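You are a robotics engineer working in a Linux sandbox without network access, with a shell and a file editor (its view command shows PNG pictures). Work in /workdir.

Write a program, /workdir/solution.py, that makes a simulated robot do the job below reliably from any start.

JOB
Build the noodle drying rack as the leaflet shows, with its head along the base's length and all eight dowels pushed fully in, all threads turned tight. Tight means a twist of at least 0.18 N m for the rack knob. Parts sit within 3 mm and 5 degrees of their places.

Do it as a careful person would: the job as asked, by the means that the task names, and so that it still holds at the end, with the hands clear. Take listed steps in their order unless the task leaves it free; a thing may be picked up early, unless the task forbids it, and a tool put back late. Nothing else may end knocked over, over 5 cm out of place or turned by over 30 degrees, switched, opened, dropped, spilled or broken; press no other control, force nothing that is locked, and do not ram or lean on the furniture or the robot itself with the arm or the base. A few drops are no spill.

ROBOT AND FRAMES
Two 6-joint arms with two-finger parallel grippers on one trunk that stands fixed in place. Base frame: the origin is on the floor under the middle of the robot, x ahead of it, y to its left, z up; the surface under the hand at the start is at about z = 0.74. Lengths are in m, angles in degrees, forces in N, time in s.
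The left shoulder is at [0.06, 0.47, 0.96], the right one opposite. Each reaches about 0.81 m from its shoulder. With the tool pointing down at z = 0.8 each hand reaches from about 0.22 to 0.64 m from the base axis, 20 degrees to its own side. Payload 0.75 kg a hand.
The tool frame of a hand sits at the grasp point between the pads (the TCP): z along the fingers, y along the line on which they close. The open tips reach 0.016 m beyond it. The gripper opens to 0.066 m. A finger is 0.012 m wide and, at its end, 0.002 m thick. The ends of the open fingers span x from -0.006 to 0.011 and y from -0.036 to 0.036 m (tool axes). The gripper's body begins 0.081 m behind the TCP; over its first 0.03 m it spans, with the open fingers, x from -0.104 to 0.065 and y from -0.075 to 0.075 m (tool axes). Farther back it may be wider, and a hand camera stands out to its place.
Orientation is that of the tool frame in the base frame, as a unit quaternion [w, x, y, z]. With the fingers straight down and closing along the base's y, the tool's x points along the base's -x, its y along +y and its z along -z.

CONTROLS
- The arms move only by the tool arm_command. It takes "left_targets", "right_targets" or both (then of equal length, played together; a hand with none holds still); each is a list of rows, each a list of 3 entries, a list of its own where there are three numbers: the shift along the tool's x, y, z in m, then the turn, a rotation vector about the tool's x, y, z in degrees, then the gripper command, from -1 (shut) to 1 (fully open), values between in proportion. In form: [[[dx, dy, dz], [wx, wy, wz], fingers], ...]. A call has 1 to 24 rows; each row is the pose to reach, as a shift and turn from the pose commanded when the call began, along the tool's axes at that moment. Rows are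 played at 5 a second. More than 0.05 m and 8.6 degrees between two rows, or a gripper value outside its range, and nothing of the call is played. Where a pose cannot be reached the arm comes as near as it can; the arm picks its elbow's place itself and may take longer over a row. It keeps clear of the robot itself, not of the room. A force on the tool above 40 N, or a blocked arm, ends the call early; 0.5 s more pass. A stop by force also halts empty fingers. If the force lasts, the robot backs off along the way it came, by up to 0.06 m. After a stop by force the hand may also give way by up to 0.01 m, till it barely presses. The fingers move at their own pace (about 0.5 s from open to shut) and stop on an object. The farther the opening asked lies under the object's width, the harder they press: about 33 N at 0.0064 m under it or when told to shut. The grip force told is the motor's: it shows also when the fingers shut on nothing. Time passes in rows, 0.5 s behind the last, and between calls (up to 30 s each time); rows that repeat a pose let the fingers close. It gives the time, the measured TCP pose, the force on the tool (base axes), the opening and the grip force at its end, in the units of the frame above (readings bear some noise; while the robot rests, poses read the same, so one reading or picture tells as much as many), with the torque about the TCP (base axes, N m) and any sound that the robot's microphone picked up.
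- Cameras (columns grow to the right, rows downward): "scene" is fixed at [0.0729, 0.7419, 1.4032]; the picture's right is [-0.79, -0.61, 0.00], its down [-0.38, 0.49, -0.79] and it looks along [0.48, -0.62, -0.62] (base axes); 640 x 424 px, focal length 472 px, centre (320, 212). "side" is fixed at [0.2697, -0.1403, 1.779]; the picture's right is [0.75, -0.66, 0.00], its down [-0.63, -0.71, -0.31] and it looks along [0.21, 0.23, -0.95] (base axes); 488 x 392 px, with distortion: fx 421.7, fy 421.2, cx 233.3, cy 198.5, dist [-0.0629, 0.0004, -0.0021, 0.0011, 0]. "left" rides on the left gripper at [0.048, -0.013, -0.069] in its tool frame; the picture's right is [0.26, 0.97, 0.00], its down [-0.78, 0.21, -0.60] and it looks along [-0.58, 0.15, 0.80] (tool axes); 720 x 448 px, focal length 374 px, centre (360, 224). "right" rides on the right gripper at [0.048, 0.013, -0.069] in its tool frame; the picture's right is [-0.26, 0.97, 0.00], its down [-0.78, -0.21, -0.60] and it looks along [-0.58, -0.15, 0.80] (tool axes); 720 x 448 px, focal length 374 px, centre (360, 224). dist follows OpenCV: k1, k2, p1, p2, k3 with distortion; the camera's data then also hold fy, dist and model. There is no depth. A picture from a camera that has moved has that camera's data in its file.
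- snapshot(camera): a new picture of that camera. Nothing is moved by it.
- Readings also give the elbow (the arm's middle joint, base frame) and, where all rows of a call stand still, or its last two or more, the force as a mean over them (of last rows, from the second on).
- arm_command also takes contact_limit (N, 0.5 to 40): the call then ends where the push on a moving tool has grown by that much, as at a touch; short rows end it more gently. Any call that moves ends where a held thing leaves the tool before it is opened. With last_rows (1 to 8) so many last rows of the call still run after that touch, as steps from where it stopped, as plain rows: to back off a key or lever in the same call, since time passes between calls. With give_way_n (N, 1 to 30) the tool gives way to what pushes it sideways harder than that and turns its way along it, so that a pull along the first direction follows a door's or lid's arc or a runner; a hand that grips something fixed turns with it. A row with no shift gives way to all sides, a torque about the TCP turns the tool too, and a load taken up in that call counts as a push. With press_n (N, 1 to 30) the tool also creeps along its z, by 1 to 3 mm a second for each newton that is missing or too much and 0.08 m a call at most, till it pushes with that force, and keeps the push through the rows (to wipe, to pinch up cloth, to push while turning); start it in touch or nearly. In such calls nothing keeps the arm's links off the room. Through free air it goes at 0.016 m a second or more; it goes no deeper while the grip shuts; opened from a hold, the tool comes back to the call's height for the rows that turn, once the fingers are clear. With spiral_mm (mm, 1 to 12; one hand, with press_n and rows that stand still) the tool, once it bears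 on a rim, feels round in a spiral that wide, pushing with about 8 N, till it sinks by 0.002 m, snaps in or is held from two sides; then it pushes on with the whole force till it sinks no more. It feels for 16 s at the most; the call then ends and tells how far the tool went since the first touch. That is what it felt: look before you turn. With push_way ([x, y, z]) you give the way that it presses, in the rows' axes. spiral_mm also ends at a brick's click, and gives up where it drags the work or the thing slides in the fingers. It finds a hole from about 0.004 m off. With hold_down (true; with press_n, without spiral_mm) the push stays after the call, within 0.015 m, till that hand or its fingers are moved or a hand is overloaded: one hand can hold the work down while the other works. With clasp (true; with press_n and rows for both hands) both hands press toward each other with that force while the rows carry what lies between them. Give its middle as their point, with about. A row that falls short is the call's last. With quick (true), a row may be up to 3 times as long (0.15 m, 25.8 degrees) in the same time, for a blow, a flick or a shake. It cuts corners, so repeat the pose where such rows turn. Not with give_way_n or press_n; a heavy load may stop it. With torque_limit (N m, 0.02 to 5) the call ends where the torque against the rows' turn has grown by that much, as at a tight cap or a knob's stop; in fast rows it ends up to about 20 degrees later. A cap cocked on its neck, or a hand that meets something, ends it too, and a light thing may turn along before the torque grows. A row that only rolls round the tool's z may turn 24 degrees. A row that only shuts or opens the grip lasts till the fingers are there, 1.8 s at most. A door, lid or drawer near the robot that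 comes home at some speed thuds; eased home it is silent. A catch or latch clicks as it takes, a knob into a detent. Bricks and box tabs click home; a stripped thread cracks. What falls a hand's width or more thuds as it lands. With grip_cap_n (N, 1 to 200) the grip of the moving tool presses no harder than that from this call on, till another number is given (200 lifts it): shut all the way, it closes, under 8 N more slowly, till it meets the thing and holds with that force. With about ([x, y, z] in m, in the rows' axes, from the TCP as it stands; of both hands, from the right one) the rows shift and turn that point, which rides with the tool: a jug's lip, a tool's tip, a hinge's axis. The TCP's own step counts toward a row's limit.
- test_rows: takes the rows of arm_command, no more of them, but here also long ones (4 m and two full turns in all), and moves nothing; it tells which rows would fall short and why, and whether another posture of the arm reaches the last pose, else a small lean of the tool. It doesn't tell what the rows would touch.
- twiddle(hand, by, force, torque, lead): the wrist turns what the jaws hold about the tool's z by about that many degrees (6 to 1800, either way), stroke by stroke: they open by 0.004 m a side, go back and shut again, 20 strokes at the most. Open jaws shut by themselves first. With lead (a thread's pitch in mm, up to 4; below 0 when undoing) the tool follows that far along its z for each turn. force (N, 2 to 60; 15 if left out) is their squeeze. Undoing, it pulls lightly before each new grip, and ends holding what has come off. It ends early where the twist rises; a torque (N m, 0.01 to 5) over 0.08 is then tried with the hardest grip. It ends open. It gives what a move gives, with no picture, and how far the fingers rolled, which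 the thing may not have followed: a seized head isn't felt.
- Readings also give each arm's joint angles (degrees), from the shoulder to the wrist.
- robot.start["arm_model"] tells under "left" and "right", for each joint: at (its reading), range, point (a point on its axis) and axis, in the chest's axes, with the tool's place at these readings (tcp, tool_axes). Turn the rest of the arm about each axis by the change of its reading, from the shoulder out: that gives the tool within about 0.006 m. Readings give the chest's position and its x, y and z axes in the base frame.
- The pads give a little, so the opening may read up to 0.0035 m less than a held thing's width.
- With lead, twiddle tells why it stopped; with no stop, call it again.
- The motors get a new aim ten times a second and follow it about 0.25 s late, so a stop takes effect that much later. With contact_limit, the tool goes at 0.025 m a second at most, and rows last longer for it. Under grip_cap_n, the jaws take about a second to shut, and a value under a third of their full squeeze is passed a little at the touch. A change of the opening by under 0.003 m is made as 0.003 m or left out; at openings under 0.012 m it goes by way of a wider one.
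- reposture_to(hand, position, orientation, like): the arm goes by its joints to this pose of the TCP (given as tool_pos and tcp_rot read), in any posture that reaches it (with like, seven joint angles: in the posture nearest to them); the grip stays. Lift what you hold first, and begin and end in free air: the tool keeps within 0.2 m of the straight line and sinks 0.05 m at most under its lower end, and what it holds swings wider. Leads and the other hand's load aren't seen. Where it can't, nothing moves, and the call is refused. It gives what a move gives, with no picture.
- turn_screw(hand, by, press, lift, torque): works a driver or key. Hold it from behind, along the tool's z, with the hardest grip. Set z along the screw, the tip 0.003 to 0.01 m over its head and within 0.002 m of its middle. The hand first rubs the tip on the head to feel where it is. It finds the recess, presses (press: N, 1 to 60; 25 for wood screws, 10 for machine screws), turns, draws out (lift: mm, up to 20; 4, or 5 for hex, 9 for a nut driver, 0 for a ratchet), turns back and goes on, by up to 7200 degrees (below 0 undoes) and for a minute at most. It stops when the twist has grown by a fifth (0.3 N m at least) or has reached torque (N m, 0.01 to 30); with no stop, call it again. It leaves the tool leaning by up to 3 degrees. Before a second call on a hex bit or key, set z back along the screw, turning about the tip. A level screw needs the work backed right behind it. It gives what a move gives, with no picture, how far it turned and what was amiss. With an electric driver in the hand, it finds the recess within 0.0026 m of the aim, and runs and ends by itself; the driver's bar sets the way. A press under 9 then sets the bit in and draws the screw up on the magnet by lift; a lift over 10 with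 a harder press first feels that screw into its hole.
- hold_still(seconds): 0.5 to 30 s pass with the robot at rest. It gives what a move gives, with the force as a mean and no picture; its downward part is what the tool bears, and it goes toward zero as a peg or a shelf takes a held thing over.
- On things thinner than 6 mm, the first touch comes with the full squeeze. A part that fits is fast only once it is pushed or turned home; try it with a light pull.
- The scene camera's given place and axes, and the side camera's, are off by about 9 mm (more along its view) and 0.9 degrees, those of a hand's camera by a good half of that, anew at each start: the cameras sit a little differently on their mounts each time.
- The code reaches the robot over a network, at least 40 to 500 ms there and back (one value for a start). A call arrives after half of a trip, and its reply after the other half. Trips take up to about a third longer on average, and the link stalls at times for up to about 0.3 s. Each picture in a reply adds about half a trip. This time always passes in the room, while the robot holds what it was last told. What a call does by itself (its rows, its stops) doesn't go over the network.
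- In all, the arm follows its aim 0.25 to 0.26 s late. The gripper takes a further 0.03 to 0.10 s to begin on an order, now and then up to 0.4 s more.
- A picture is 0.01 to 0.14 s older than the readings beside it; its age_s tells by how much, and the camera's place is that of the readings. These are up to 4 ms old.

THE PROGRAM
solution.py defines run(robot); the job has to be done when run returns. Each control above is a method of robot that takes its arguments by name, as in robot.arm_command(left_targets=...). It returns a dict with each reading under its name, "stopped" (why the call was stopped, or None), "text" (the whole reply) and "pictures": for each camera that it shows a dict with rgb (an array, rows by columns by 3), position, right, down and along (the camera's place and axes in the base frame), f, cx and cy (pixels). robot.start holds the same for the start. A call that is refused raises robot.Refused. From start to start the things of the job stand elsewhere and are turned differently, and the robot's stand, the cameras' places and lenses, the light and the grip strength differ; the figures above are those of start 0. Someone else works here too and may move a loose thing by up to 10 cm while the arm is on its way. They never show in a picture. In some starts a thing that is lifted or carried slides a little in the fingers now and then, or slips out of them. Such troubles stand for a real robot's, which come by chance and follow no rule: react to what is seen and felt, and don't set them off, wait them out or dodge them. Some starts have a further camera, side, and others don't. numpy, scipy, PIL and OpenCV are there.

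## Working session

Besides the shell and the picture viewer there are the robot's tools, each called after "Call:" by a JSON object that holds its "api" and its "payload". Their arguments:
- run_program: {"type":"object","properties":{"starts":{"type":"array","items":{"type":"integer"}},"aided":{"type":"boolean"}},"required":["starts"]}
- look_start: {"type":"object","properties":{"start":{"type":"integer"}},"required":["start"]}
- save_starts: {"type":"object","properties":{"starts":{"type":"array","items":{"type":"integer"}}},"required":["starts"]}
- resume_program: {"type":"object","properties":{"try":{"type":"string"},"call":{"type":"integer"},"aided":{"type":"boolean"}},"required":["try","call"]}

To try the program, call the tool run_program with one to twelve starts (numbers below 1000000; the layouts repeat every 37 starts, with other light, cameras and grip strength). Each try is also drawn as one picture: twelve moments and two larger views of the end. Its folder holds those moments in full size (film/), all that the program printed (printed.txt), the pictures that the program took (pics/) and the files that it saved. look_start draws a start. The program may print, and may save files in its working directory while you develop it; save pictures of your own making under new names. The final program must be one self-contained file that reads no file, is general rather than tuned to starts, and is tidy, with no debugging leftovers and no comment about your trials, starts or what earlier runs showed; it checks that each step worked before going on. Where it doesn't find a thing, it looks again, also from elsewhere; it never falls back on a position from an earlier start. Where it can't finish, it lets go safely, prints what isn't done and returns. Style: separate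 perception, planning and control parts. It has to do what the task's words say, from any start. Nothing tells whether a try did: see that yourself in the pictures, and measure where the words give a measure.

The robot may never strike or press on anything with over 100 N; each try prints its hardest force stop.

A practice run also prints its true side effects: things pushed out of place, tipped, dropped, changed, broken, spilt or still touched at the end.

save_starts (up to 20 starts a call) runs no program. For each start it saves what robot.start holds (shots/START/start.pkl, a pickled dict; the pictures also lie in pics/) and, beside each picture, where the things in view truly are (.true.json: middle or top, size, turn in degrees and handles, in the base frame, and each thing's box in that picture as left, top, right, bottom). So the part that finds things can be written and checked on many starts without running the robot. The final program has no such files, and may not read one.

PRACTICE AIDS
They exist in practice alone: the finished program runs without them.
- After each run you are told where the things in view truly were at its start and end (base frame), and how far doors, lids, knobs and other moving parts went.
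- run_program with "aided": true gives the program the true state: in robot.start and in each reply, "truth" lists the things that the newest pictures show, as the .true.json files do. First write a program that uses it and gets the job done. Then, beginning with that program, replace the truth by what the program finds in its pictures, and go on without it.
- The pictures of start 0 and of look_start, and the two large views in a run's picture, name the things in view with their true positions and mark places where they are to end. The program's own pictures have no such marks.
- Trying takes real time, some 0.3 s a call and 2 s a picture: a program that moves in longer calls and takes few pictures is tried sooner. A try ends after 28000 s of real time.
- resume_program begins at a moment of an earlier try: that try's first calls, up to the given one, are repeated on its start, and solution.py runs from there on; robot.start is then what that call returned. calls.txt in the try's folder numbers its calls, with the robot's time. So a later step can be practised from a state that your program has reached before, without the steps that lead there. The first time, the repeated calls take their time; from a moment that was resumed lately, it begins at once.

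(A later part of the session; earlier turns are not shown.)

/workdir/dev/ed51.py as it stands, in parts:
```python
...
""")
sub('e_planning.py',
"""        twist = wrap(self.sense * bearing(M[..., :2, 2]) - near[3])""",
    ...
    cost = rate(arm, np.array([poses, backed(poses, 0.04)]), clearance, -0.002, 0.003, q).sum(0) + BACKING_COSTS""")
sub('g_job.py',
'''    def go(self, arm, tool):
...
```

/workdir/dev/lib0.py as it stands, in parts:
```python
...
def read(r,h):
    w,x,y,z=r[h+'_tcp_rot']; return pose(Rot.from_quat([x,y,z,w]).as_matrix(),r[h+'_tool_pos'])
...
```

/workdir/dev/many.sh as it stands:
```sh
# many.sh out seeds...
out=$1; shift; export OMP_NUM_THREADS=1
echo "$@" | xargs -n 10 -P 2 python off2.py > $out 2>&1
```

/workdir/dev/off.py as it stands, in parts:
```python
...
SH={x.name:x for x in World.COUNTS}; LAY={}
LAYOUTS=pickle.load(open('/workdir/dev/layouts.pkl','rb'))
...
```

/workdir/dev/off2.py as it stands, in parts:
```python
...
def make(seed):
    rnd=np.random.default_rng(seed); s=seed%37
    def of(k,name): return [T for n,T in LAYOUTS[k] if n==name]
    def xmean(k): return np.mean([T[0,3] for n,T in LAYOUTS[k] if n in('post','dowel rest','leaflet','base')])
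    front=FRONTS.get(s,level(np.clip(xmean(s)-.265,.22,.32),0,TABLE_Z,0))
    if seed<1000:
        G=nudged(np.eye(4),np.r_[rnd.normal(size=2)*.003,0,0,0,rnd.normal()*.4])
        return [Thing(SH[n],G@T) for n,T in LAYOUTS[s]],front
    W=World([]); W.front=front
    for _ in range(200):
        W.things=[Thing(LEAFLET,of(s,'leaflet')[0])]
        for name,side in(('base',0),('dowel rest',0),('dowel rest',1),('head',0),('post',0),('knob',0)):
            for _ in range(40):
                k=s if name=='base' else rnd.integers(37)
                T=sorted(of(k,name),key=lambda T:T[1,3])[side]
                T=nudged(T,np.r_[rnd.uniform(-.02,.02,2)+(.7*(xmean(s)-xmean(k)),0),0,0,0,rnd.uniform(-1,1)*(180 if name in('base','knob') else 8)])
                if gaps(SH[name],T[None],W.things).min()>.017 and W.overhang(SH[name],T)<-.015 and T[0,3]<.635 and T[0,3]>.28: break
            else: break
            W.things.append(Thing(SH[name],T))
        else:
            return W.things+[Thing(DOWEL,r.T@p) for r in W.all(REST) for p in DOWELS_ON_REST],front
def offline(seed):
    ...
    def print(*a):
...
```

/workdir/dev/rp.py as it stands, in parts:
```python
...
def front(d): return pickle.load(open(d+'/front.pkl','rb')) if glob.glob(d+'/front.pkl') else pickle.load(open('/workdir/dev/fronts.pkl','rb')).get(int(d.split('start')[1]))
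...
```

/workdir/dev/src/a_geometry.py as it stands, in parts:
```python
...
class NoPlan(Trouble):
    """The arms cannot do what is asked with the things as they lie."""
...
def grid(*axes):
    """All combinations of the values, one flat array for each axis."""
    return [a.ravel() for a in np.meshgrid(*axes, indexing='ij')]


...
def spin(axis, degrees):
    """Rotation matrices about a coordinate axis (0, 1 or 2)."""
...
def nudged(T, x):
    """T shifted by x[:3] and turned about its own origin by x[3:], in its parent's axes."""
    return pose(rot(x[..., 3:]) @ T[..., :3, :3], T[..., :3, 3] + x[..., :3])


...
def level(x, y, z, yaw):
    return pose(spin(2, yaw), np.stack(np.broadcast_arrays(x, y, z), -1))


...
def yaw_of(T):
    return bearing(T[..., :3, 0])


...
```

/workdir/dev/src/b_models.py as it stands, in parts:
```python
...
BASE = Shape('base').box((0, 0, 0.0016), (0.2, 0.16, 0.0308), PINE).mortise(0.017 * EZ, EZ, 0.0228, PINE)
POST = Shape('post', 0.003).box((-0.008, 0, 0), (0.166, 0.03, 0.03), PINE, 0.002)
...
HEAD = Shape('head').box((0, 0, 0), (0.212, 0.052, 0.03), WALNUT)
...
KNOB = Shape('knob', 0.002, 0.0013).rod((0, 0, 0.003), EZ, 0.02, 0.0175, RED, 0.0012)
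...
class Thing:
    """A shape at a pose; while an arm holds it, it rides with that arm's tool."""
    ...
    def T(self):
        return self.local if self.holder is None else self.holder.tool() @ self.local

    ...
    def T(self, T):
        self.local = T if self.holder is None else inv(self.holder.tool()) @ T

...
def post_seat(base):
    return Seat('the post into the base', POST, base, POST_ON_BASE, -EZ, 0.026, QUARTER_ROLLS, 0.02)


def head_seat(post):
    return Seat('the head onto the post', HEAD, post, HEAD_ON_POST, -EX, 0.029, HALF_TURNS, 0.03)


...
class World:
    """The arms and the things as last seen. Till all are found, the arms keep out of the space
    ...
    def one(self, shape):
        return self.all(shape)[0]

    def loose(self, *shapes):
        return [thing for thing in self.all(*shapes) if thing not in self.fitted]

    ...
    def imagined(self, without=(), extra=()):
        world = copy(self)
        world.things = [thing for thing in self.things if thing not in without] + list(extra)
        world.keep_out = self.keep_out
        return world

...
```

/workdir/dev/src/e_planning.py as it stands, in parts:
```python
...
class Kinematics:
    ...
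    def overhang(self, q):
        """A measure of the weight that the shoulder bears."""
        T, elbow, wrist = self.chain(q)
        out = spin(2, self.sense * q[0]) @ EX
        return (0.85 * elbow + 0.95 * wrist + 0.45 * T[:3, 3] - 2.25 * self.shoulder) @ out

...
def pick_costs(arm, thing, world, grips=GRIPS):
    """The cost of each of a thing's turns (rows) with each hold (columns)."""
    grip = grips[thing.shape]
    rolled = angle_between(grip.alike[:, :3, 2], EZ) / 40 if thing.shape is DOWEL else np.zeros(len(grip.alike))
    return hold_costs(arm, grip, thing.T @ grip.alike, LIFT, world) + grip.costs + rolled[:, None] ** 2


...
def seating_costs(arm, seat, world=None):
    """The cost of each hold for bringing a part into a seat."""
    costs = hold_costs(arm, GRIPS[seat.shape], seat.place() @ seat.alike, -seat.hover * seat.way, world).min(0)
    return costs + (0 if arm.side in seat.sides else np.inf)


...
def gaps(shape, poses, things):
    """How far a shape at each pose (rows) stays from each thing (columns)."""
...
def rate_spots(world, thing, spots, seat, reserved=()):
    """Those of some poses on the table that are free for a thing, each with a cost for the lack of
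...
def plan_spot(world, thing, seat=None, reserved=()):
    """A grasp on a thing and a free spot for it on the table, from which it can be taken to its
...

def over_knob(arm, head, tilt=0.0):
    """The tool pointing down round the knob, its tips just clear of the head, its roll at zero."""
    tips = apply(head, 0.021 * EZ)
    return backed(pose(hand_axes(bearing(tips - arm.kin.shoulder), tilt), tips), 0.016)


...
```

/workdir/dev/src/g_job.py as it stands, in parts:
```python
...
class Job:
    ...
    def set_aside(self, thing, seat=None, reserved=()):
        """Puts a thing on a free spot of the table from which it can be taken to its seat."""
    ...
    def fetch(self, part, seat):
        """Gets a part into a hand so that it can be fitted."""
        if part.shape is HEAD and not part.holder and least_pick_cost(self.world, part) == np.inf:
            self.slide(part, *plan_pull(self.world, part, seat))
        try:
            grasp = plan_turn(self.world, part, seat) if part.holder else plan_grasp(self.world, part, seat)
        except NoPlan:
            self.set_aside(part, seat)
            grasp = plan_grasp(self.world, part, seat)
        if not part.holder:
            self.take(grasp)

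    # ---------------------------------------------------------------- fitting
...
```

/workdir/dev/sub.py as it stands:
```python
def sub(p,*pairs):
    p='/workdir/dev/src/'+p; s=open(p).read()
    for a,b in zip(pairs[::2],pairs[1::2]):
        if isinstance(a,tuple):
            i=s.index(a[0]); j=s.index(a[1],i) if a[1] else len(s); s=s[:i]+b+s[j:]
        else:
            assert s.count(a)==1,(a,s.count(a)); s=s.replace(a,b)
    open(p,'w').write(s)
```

```bash
cd /workdir/dev; sleep 500; wc -l o_1.txt; grep "<<\|CRASH" o_1.txt | cut -c1-420
```

```text
302 o_1.txt
1098 aside:post <<the post into the base: the post cannot be taken to a free spot>> aside:post <<the post into the base: the post cannot be taken to a free spot>> aside:post <<the post into the base: the post cannot be taken to a free spot>> aside:post <<the post into the base: the post cannot be taken to a free spot>> aside:post <<the post into the base: the post cannot be taken to a free spot>> aside:post <<the pos
```

```bash
cd /workdir/dev; export OMP_NUM_THREADS=1; python off2.py 1098 | cut -c1-300; sleep 300; wc -l o_1.txt; grep "<<\|CRASH" o_1.txt | cut -c1-200; echo; grep -c . o_1.txt; awk '{n=gsub(/slideb/,"slideb"); if(n>2) print}' o_1.txt | cut -c1-300; echo; grep -E "[pdhk][LR]([89]|[1-9][0-9])" o_1.txt | cut -c1-250
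```

```text
run 499 > <lambda> 464 > fit_part 286 > fetch 231 > <lambda> 44 > set_aside 195 > plan_spot 429 > 1098 aside:post <<the post into the base: the post cannot be taken to a free spot>> aside:post <<the post into the base: the post cannot be taken to a free spot>> aside:post <<the post into the base: th
355 o_1.txt
1098 aside:post <<the post into the base: the post cannot be taken to a free spot>> aside:post <<the post into the base: the post cannot be taken to a free spot>> aside:post <<the post into the base: 

355
15 pL1 aside:head hR1 slidebR(0.43,-0.09,-15) slidebR(0.43,-0.10,-3) slidebL(0.43,-0.10,8) hR1 kL2 dL0 dL1 dL1 dL1 dR1 dR0 dR1 dR0 [282, 3279] 10s
52 pL1 aside:head hR1 slidebR(0.44,-0.09,-18) slidebR(0.43,-0.10,-2) slidebL(0.43,-0.10,6) hR1 kL2 dL0 dL1 dL1 dL1 dR0 dR1 dR1 dR0 [282, 3293] 10s
48 pL2 aside:head hR1 slidebR(0.45,-0.09,51) slidebR(0.40,-0.14,36) slidebR(0.40,-0.14,27) hR1 kR0 dL1 dL0 dL1 dL0 dR0 dR1 dR1 dR0 [279, 3302] 14s
89 pL1 aside:head hR1 slidebR(0.44,-0.09,-10) slidebR(0.43,-0.10,-3) slidebL(0.43,-0.10,6) hR1 kL2 dL0 dL1 dL1 dL1 dR0 dR1 dR0 dR0 [283, 3278] 10s
```

View /workdir/v/m.jpg

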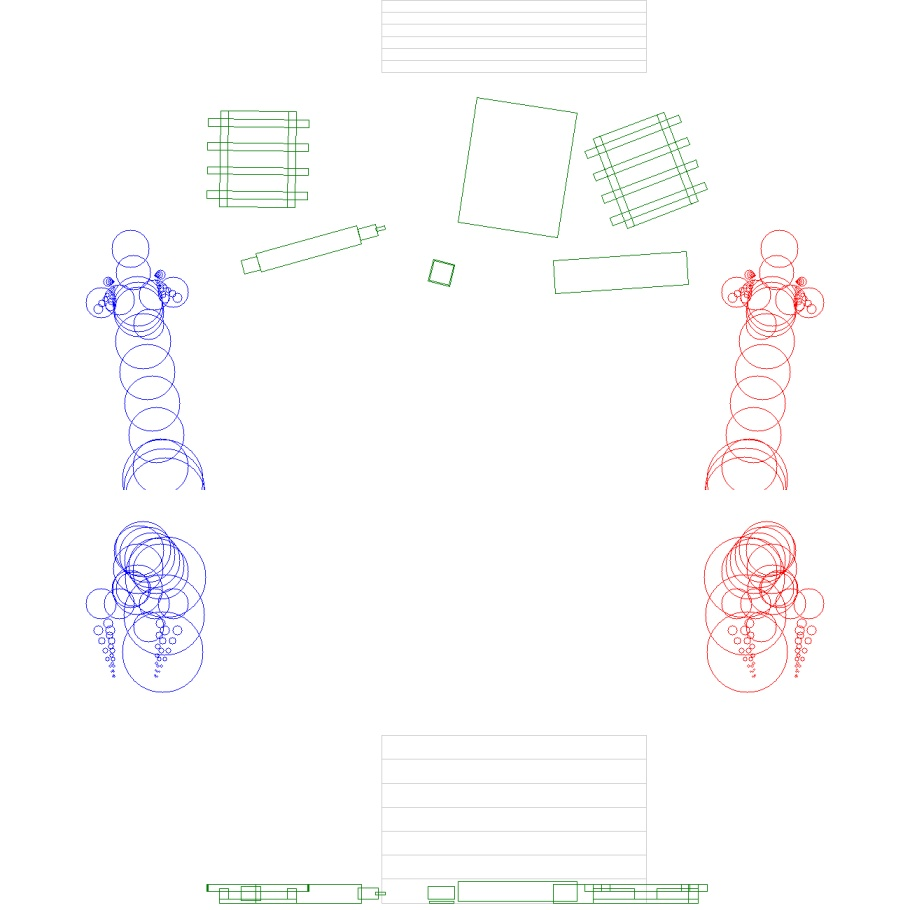

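```bash
cd /workdir/dev; export OMP_NUM_THREADS=1; cat > t72.py <<'EOF'
exec(open("/workdir/dev/off2.py").read().split("if __name__=='__main__':\n    for s in map")[0])
sys.argv=['x','a','b']; print0=print
J=offline(1098); W=J.world; post=W.one(POST); seat=post_seat(W.one(BASE))
print(W.front[0,3],W.one(BASE).T[:3,3])
for a in W.arms: print(a.side,'seat',seating_costs(a,seat,W),'pick',pick_costs(a,post,W).min(0))
x,y,yaw=grid(np.arange(0.3,0.62,0.025),np.arange(-0.48,0.49,0.03),np.arange(0,360,30))
sp,c=rate_spots(W,post,level(x,y,.755,yaw),seat); k=np.isfinite(c); print(len(sp),k.sum()); print(np.c_[sp[k,:2,3],yaw_of(sp[k]),c[k]][:30])
EOF
python t72.py | cut -c1-260
```

```text
1098 aside:post <<the post into the base: the post cannot be taken to a free spot>> aside:post <<the post into the base: the post cannot be taken to a free spot>> aside:post <<the post into the base: the post cannot be taken to a free spot>> aside:post <<the p
0.29234699590955504 [ 0.512 -0.099  0.757]
left seat [inf inf inf inf inf inf inf inf inf inf inf inf] pick [0.661 1.071 1.25  2.324 2.124 3.371 0.786 1.196 1.375 2.54  2.313 3.547]
right seat [0.193 1.668   inf   inf   inf 2.019 0.238 2.018 0.524 1.498   inf 2.241] pick [inf inf inf inf inf inf inf inf inf inf inf inf]
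426 80
[[   0.425   -0.48     0.       0.218]
 [   0.425   -0.48    30.       2.075]
 [   0.425   -0.48   150.       2.516]
 [   0.425   -0.48   180.       2.103]
 [   0.425   -0.48  -150.       3.141]
 [   0.425   -0.48   -30.       1.35 ]
 [   0.425   -0.45     0.       1.435]
 [   0.425   -0.45   180.       3.32 ]
 [   0.45    -0.48     0.       0.218]
 [   0.45    -0.48    30.       1.586]
 [   0.45    -0.48   150.       2.501]
 [   0.45    -0.48   180.       2.103]
 [   0.45    -0.48  -150.       2.659]
 [   0.45    -0.48   -30.       1.338]
 [   0.45    -0.45     0.       1.435]
 [   0.45    -0.45   180.       3.32 ]
 [   0.475   -0.48     0.       0.218]
 [   0.475   -0.48    30.       1.237]
 [   0.475   -0.48   150.       2.312]
 [   0.475   -0.48   180.       2.103]
 [   0.475   -0.48  -150.       2.318]
 [   0.475   -0.48   -30.       1.152]
 [   0.475   -0.45     0.       1.435]
 [   0.475   -0.45   180.       3.32 ]
 [   0.5     -0.48     0.       0.218]
 [   0.5     -0.48    30.       0.706]
 [   0.5     -0.48   150.       2.165]
 [   0.5     -0.48   180.       2.103]
 [   0.5     -0.48  -150.       1.793]
 [   0.5     -0.48   -30.       1.008]]
```

```bash
cd /workdir/dev; export OMP_NUM_THREADS=1; python - <<'EOF'
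from sub import sub
sub('e_planning.py',
'''def over_knob(arm, head, tilt=0.0):''',
'''def plan_room(world, thing, seat):
    """The loose part, if any, that must give way for a thing to find a spot, and the thing as it would lie there."""
    others = [[other] for other in world.loose(KNOB, HEAD) if other is not thing and not thing.holder]
    for in_the_way in [[], *others]:
        with suppress(NoPlan):
            return in_the_way, Thing(thing.shape, plan_spot(world.imagined(in_the_way), thing, seat)[1])
    raise NoPlan(f'the {thing.name} cannot be taken to a spot from which it can be fitted')


def over_knob(arm, head, tilt=0.0):''')
sub('g_job.py',
"""        except NoPlan:
            self.set_aside(part, seat)
            grasp =""",
"""        except NoPlan:
            in_the_way, room = plan_room(self.world, part, seat)
            for other in in_the_way:
                self.set_aside(other, reserved=[room])
            self.set_aside(part, seat)
            grasp =""")
s=open('off2.py').read()
s=s.replace("""    if seed<1000:
        G=nudged(np.eye(4),np.r_[rnd.normal(size=2)*.003,0,0,0,rnd.normal()*.4])
        return [Thing(SH[n],G@T) for n,T in LAYOUTS[s]],front
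""","""    if seed<1000 or seed>=5000:
        G=nudged(np.eye(4),np.r_[rnd.normal(size=2)*.003,0,0,0,rnd.normal()*.4])
        W=World([]); W.front=front; W.things=[Thing(SH[n],G@T) for n,T in LAYOUTS[s]]
        if seed>=5000:
            t=W.one([HEAD,POST,KNOB,BASE][rnd.integers(4)])
            for _ in range(200):
                T=nudged(t.T,np.r_[rnd.uniform(.04,.1)*spin(2,rnd.uniform(0,360))[:,0],0,0,rnd.uniform(-40,40)])
                if gaps(t.shape,T[None],[x for x in W.things if x is not t]).min()>.005 and W.overhang(t.shape,T)<0: t.T=T; break
        return W.things,front
""")
open('off2.py','w').write(s)
EOF
awk 'length>120{print FILENAME": "FNR}' src/*.py; python off2.py 1098 13 | cut -c1-300; sh many.sh o_2.txt $(seq 5000 5239); wc -l o_2.txt; grep "<<\|CRASH" o_2.txt | cut -c1-260
```

```text
1098 CRASH Traceback (most recent call last):
  File "/workdir/dev/src/g_job.py", line 229, in fetch
    grasp = plan_turn(self.world, part, seat) if part.holder else plan_grasp(self.world, part, seat)
                                                                  ~~~~~~~~~~^^^^^^^^^^^^^^^^^^^^^^^^
  File "/workdir/dev/src/e_planning.py", line 318, in plan_grasp
    raise NoPlan(f'no arm can both take the {thing.name} and fit it')
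NoPlan: no arm can both take the post and fit it

During handling of the above exception, another exception occurred:

Traceback (most recent call last):
  File "/workdir/dev/off2.py", line 68, in offline
    try: J.run()
         ~~~~~^^
  File "/workdir/dev/src/g_job.py", line 502, in run
    step()
    ~~~~^^
  File "/workdir/dev/src/g_job.py", line 467, in <lambda>
    yield 'the post into the base', lambda: self.fit_part(seat)
                                            ~~~~~~~~~~~~~^^^^^^
  File "/workdir/dev/src/g_job.py", line 289, in fit_part
    self.fetch(part, seat)
    ~~~~~~~~~~^^^^^^^^^^^^
  File "/workdir/dev/src/g_job.py", line 233, in fetch
    self.set_aside(other, reserved=[room])
    ~~~~~~~~~~~~~~^^^^^^^^^^^^^^^^^^^^^^^^
TypeError: offline.<locals>.<lambda>() got an unexpected keyword argument 'reserved'
 [2, 27] 1s
13 pL1 slidebR(0.38,-0.11,29) hR1 kL5 dL1 dL0 dL1 dL0 dR0 dR1 dR1 dR0 [238, 2761] 11s
Still running in the background as job /tmp/bash_jobs.1000/721169b2e349 (pid 15015).
```

```bash
cd /workdir/dev; export OMP_NUM_THREADS=1; sed -i 's/J.set_aside=lambda t,\*a:(log.append(.aside:.+t.name),sa(t,\*a))/J.set_aside=lambda t,*a,**k:(log.append("aside:"+t.name),sa(t,*a,**k))/' off2.py off.py; python off2.py 1098 13 | cut -c1-300; wc -l o_1.txt; grep -c "<<\|CRASH" o_1.txt; sleep 520; wc -l o_2.txt;  grep "<<\|CRASH" o_2.txt | cut -c1-260
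```

```text
1098 aside:knob kL0 aside:post pL1 pR6 aside:head hR1 slidebR(0.40,-0.07,-4) hR1 kL1 dL1 dL1 dL0 dL0 dR1 dR1 dR1 dR0 [273, 3068] 22s
13 pL1 slidebR(0.38,-0.11,29) hR1 kL5 dL1 dL0 dL1 dL0 dR0 dR1 dR1 dR0 [238, 2761] 21s
359 o_1.txt
1
187 o_2.txt
5065 pL1 slidebL(0.42,0.13,17) aside:head hR5 slidebL(0.38,0.07,-0) aside:head hR7 <<the head onto the post: no arm can both take the head and fit it>> aside:head hR7 <<the head onto the post: no arm can both take the head and fit it>> aside:head hR7 <<the hea
5093 <<the post into the base: the post cannot be taken to a spot from which it can be fitted>>++++++ <<Not done: the post into the base and all that follows it.>> [2, 33] 16s
5126 aside:post pL3 <<the post into the base: no arm can both take the post and fit it>> aside:post pR2 pR1 aside:head hR1 slidebR(0.35,-0.06,-12) hR1 kR1 dL0 dL1 dL1 dL0 dR0 dR1 dR0 dR1 [271, 3137] 12s
```

```bash
cd /workdir/dev; export OMP_NUM_THREADS=1; wc -l o_2.txt;  grep "<<\|CRASH" o_2.txt | cut -c1-200; python off2.py 5093 | cut -c1-200; cp ../v/m.jpg ../v/m1.jpg; python off2.py 5065 | cut -c1-200; python -c "
import cv2,numpy as np
cv2.imwrite('../v/m.jpg',np.hstack([cv2.imread('../v/m1.jpg')[:420,100:800],cv2.imread('../v/m.jpg')[:420,100:800]]))"
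```

```text
240 o_2.txt
5065 pL1 slidebL(0.42,0.13,17) aside:head hR5 slidebL(0.38,0.07,-0) aside:head hR7 <<the head onto the post: no arm can both take the head and fit it>> aside:head hR7 <<the head onto the post: no arm 
5093 <<the post into the base: the post cannot be taken to a spot from which it can be fitted>>++++++ <<Not done: the post into the base and all that follows it.>> [2, 33] 16s
5126 aside:post pL3 <<the post into the base: no arm can both take the post and fit it>> aside:post pR2 pR1 aside:head hR1 slidebR(0.35,-0.06,-12) hR1 kR1 dL0 dL1 dL1 dL0 dR0 dR1 dR0 dR1 [271, 3137] 1
5199 <<the post into the base: the post cannot be taken to a spot from which it can be fitted>>++++++ <<Not done: the post into the base and all that follows it.>> [2, 35] 14s
run 502 > <lambda> 467 > fit_part 289 > fetch 231 > plan_room 438 > 5093 <<the post into the base: the post cannot be taken to a spot from which it can be fitted>>++++++ <<Not done: the post into the 
run 502 > <lambda> 470 > fit_part 289 > fetch 235 > plan_grasp 318 > 5065 pL1 slidebL(0.42,0.13,17) aside:head hR5 slidebL(0.38,0.07,-0) aside:head hR7 <<the head onto the post: no arm can both take t
```

View /workdir/v/m.jpg

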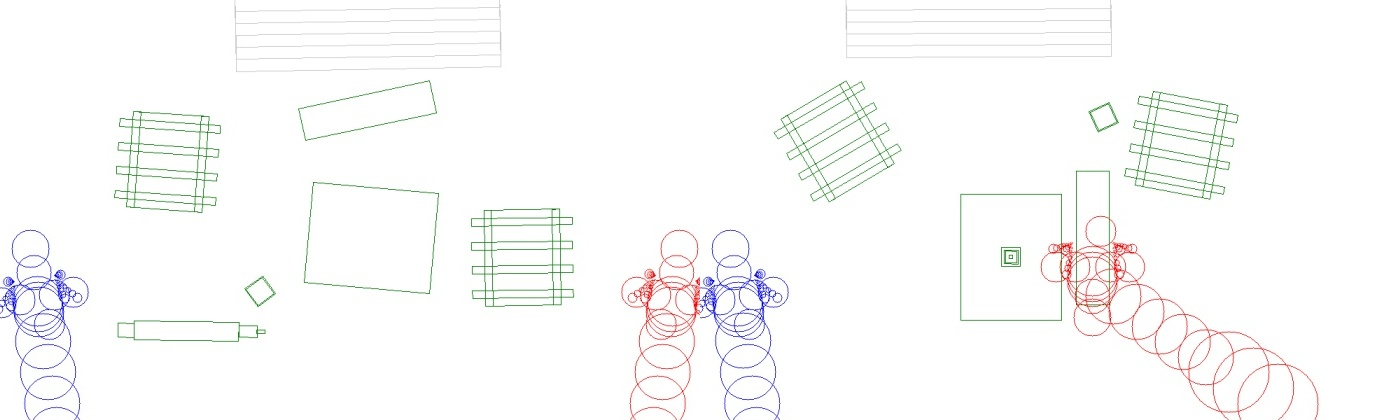

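```bash
cd /workdir/dev; export OMP_NUM_THREADS=1; cat > t72.py <<'EOF'
exec(open("/workdir/dev/off2.py").read().split("if __name__=='__main__':\n    for s in map")[0])
sys.argv=['x','a','b']; np.set_printoptions(precision=2)
for seed,sh in((5093,POST),(5199,POST),(5065,HEAD)):
    J=offline(seed); W=J.world; post=W.one(sh); seat=post_seat(W.one(BASE)) if sh is POST else head_seat(W.one(POST))
    print(W.front[0,3],W.one(BASE).T[:3,3],yaw_of(W.one(BASE).T),post.T[:3,3],yaw_of(post.T))
    for a in W.arms: print(a.side,'seat',seating_costs(a,seat,W),'\n  seat reach',seating_costs(a,seat),'\n  pick',pick_costs(a,post,W).min(0),'\n  pick reach',pick_costs(a,post,None).min(0))
EOF
python t72.py | cut -c1-200
```

```text
5093 <<the post into the base: the post cannot be taken to a spot from which it can be fitted>>++++++ <<Not done: the post into the base and all that follows it.>> [2, 33] 16s
0.23000000000000004 [ 0.4  -0.03  0.76] 84.94009551157883 [0.25 0.26 0.76] -90.64995539141982
left seat [0.08 1.39  inf  inf  inf 1.72 0.11 1.73 0.1  0.88  inf 1.94] 
  seat reach [0.08 1.39 0.59 0.97 1.99 1.72 0.11 1.73 0.1  0.88 1.3  1.94] 
  pick [inf inf inf inf inf inf inf inf inf inf inf inf] 
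  pick reach [0.03 0.23 1.71 1.59 2.97 2.55 0.15 0.35 1.01 1.83 2.2  2.76]
right seat [0.   0.15  inf  inf  inf 1.04 0.   0.29 0.49 1.9   inf 0.98] 
  seat reach [0.   0.15 0.18 1.57 2.13 1.04 0.   0.29 0.13 1.4  1.93 0.98] 
  pick [inf inf inf inf inf inf inf inf inf inf inf inf] 
  pick reach [inf inf inf inf inf inf inf inf inf inf inf inf]
5199 <<the post into the base: the post cannot be taken to a spot from which it can be fitted>>++++++ <<Not done: the post into the base and all that follows it.>> [2, 35] 14s
0.23800000000000004 [0.49 0.06 0.76] 152.2378964316993 [0.25 0.32 0.76] -90.86742566181226
left seat [0.   0.    inf  inf  inf 1.74 0.   0.    inf 2.96  inf 1.51] 
  seat reach [0.   0.   0.02 3.49  inf 1.74 0.   0.   0.   2.96  inf 1.51] 
  pick [inf inf inf inf inf inf inf inf inf inf inf inf] 
  pick reach [0.85 0.23  inf 2.27  inf 2.35 0.36 0.35 2.47 1.84 3.73 2.57]
right seat [0.   0.    inf 4.58  inf 1.42 0.   0.   0.31 2.56  inf 1.2 ] 
  seat reach [0.   0.   0.61 2.87 4.06 1.42 0.   0.   0.14 2.56 3.83 1.2 ] 
  pick [inf inf inf inf inf inf inf inf inf inf inf inf] 
  pick reach [inf inf inf inf inf inf inf inf inf inf inf inf]
5065 pL1 slidebL(0.42,0.13,17) aside:head hR5 slidebL(0.38,0.07,-0) aside:head hR7 <<the head onto the post: no arm can both take the head and fit it>> aside:head hR7 <<the head onto the post: no arm 
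0.27757479168093213 [0.37 0.07 0.76] -0.0406405887421902 [ 0.4  -0.06  0.76] -180.0
left seat [0.08 0.11 0.   0.   0.  ] 
  seat reach [0.08 0.11 0.   0.   0.  ] 
  pick [inf inf inf inf inf] 
  pick reach [ inf  inf  inf  inf 2.38]
right seat [inf inf inf inf inf] 
  seat reach [inf inf inf inf inf] 
  pick [8.71  inf  inf  inf  inf] 
  pick reach [0.61 0.15 0.02 0.02 0.11]
```

```bash
cd /workdir/dev; echo "dict()" > cfg.txt; cat src/*.py > ../solution.py; cp ../solution.py old/final_052.py; python -c "import ast;ast.parse(open('../solution.py').read());print('ok')"
```

```text
ok
```

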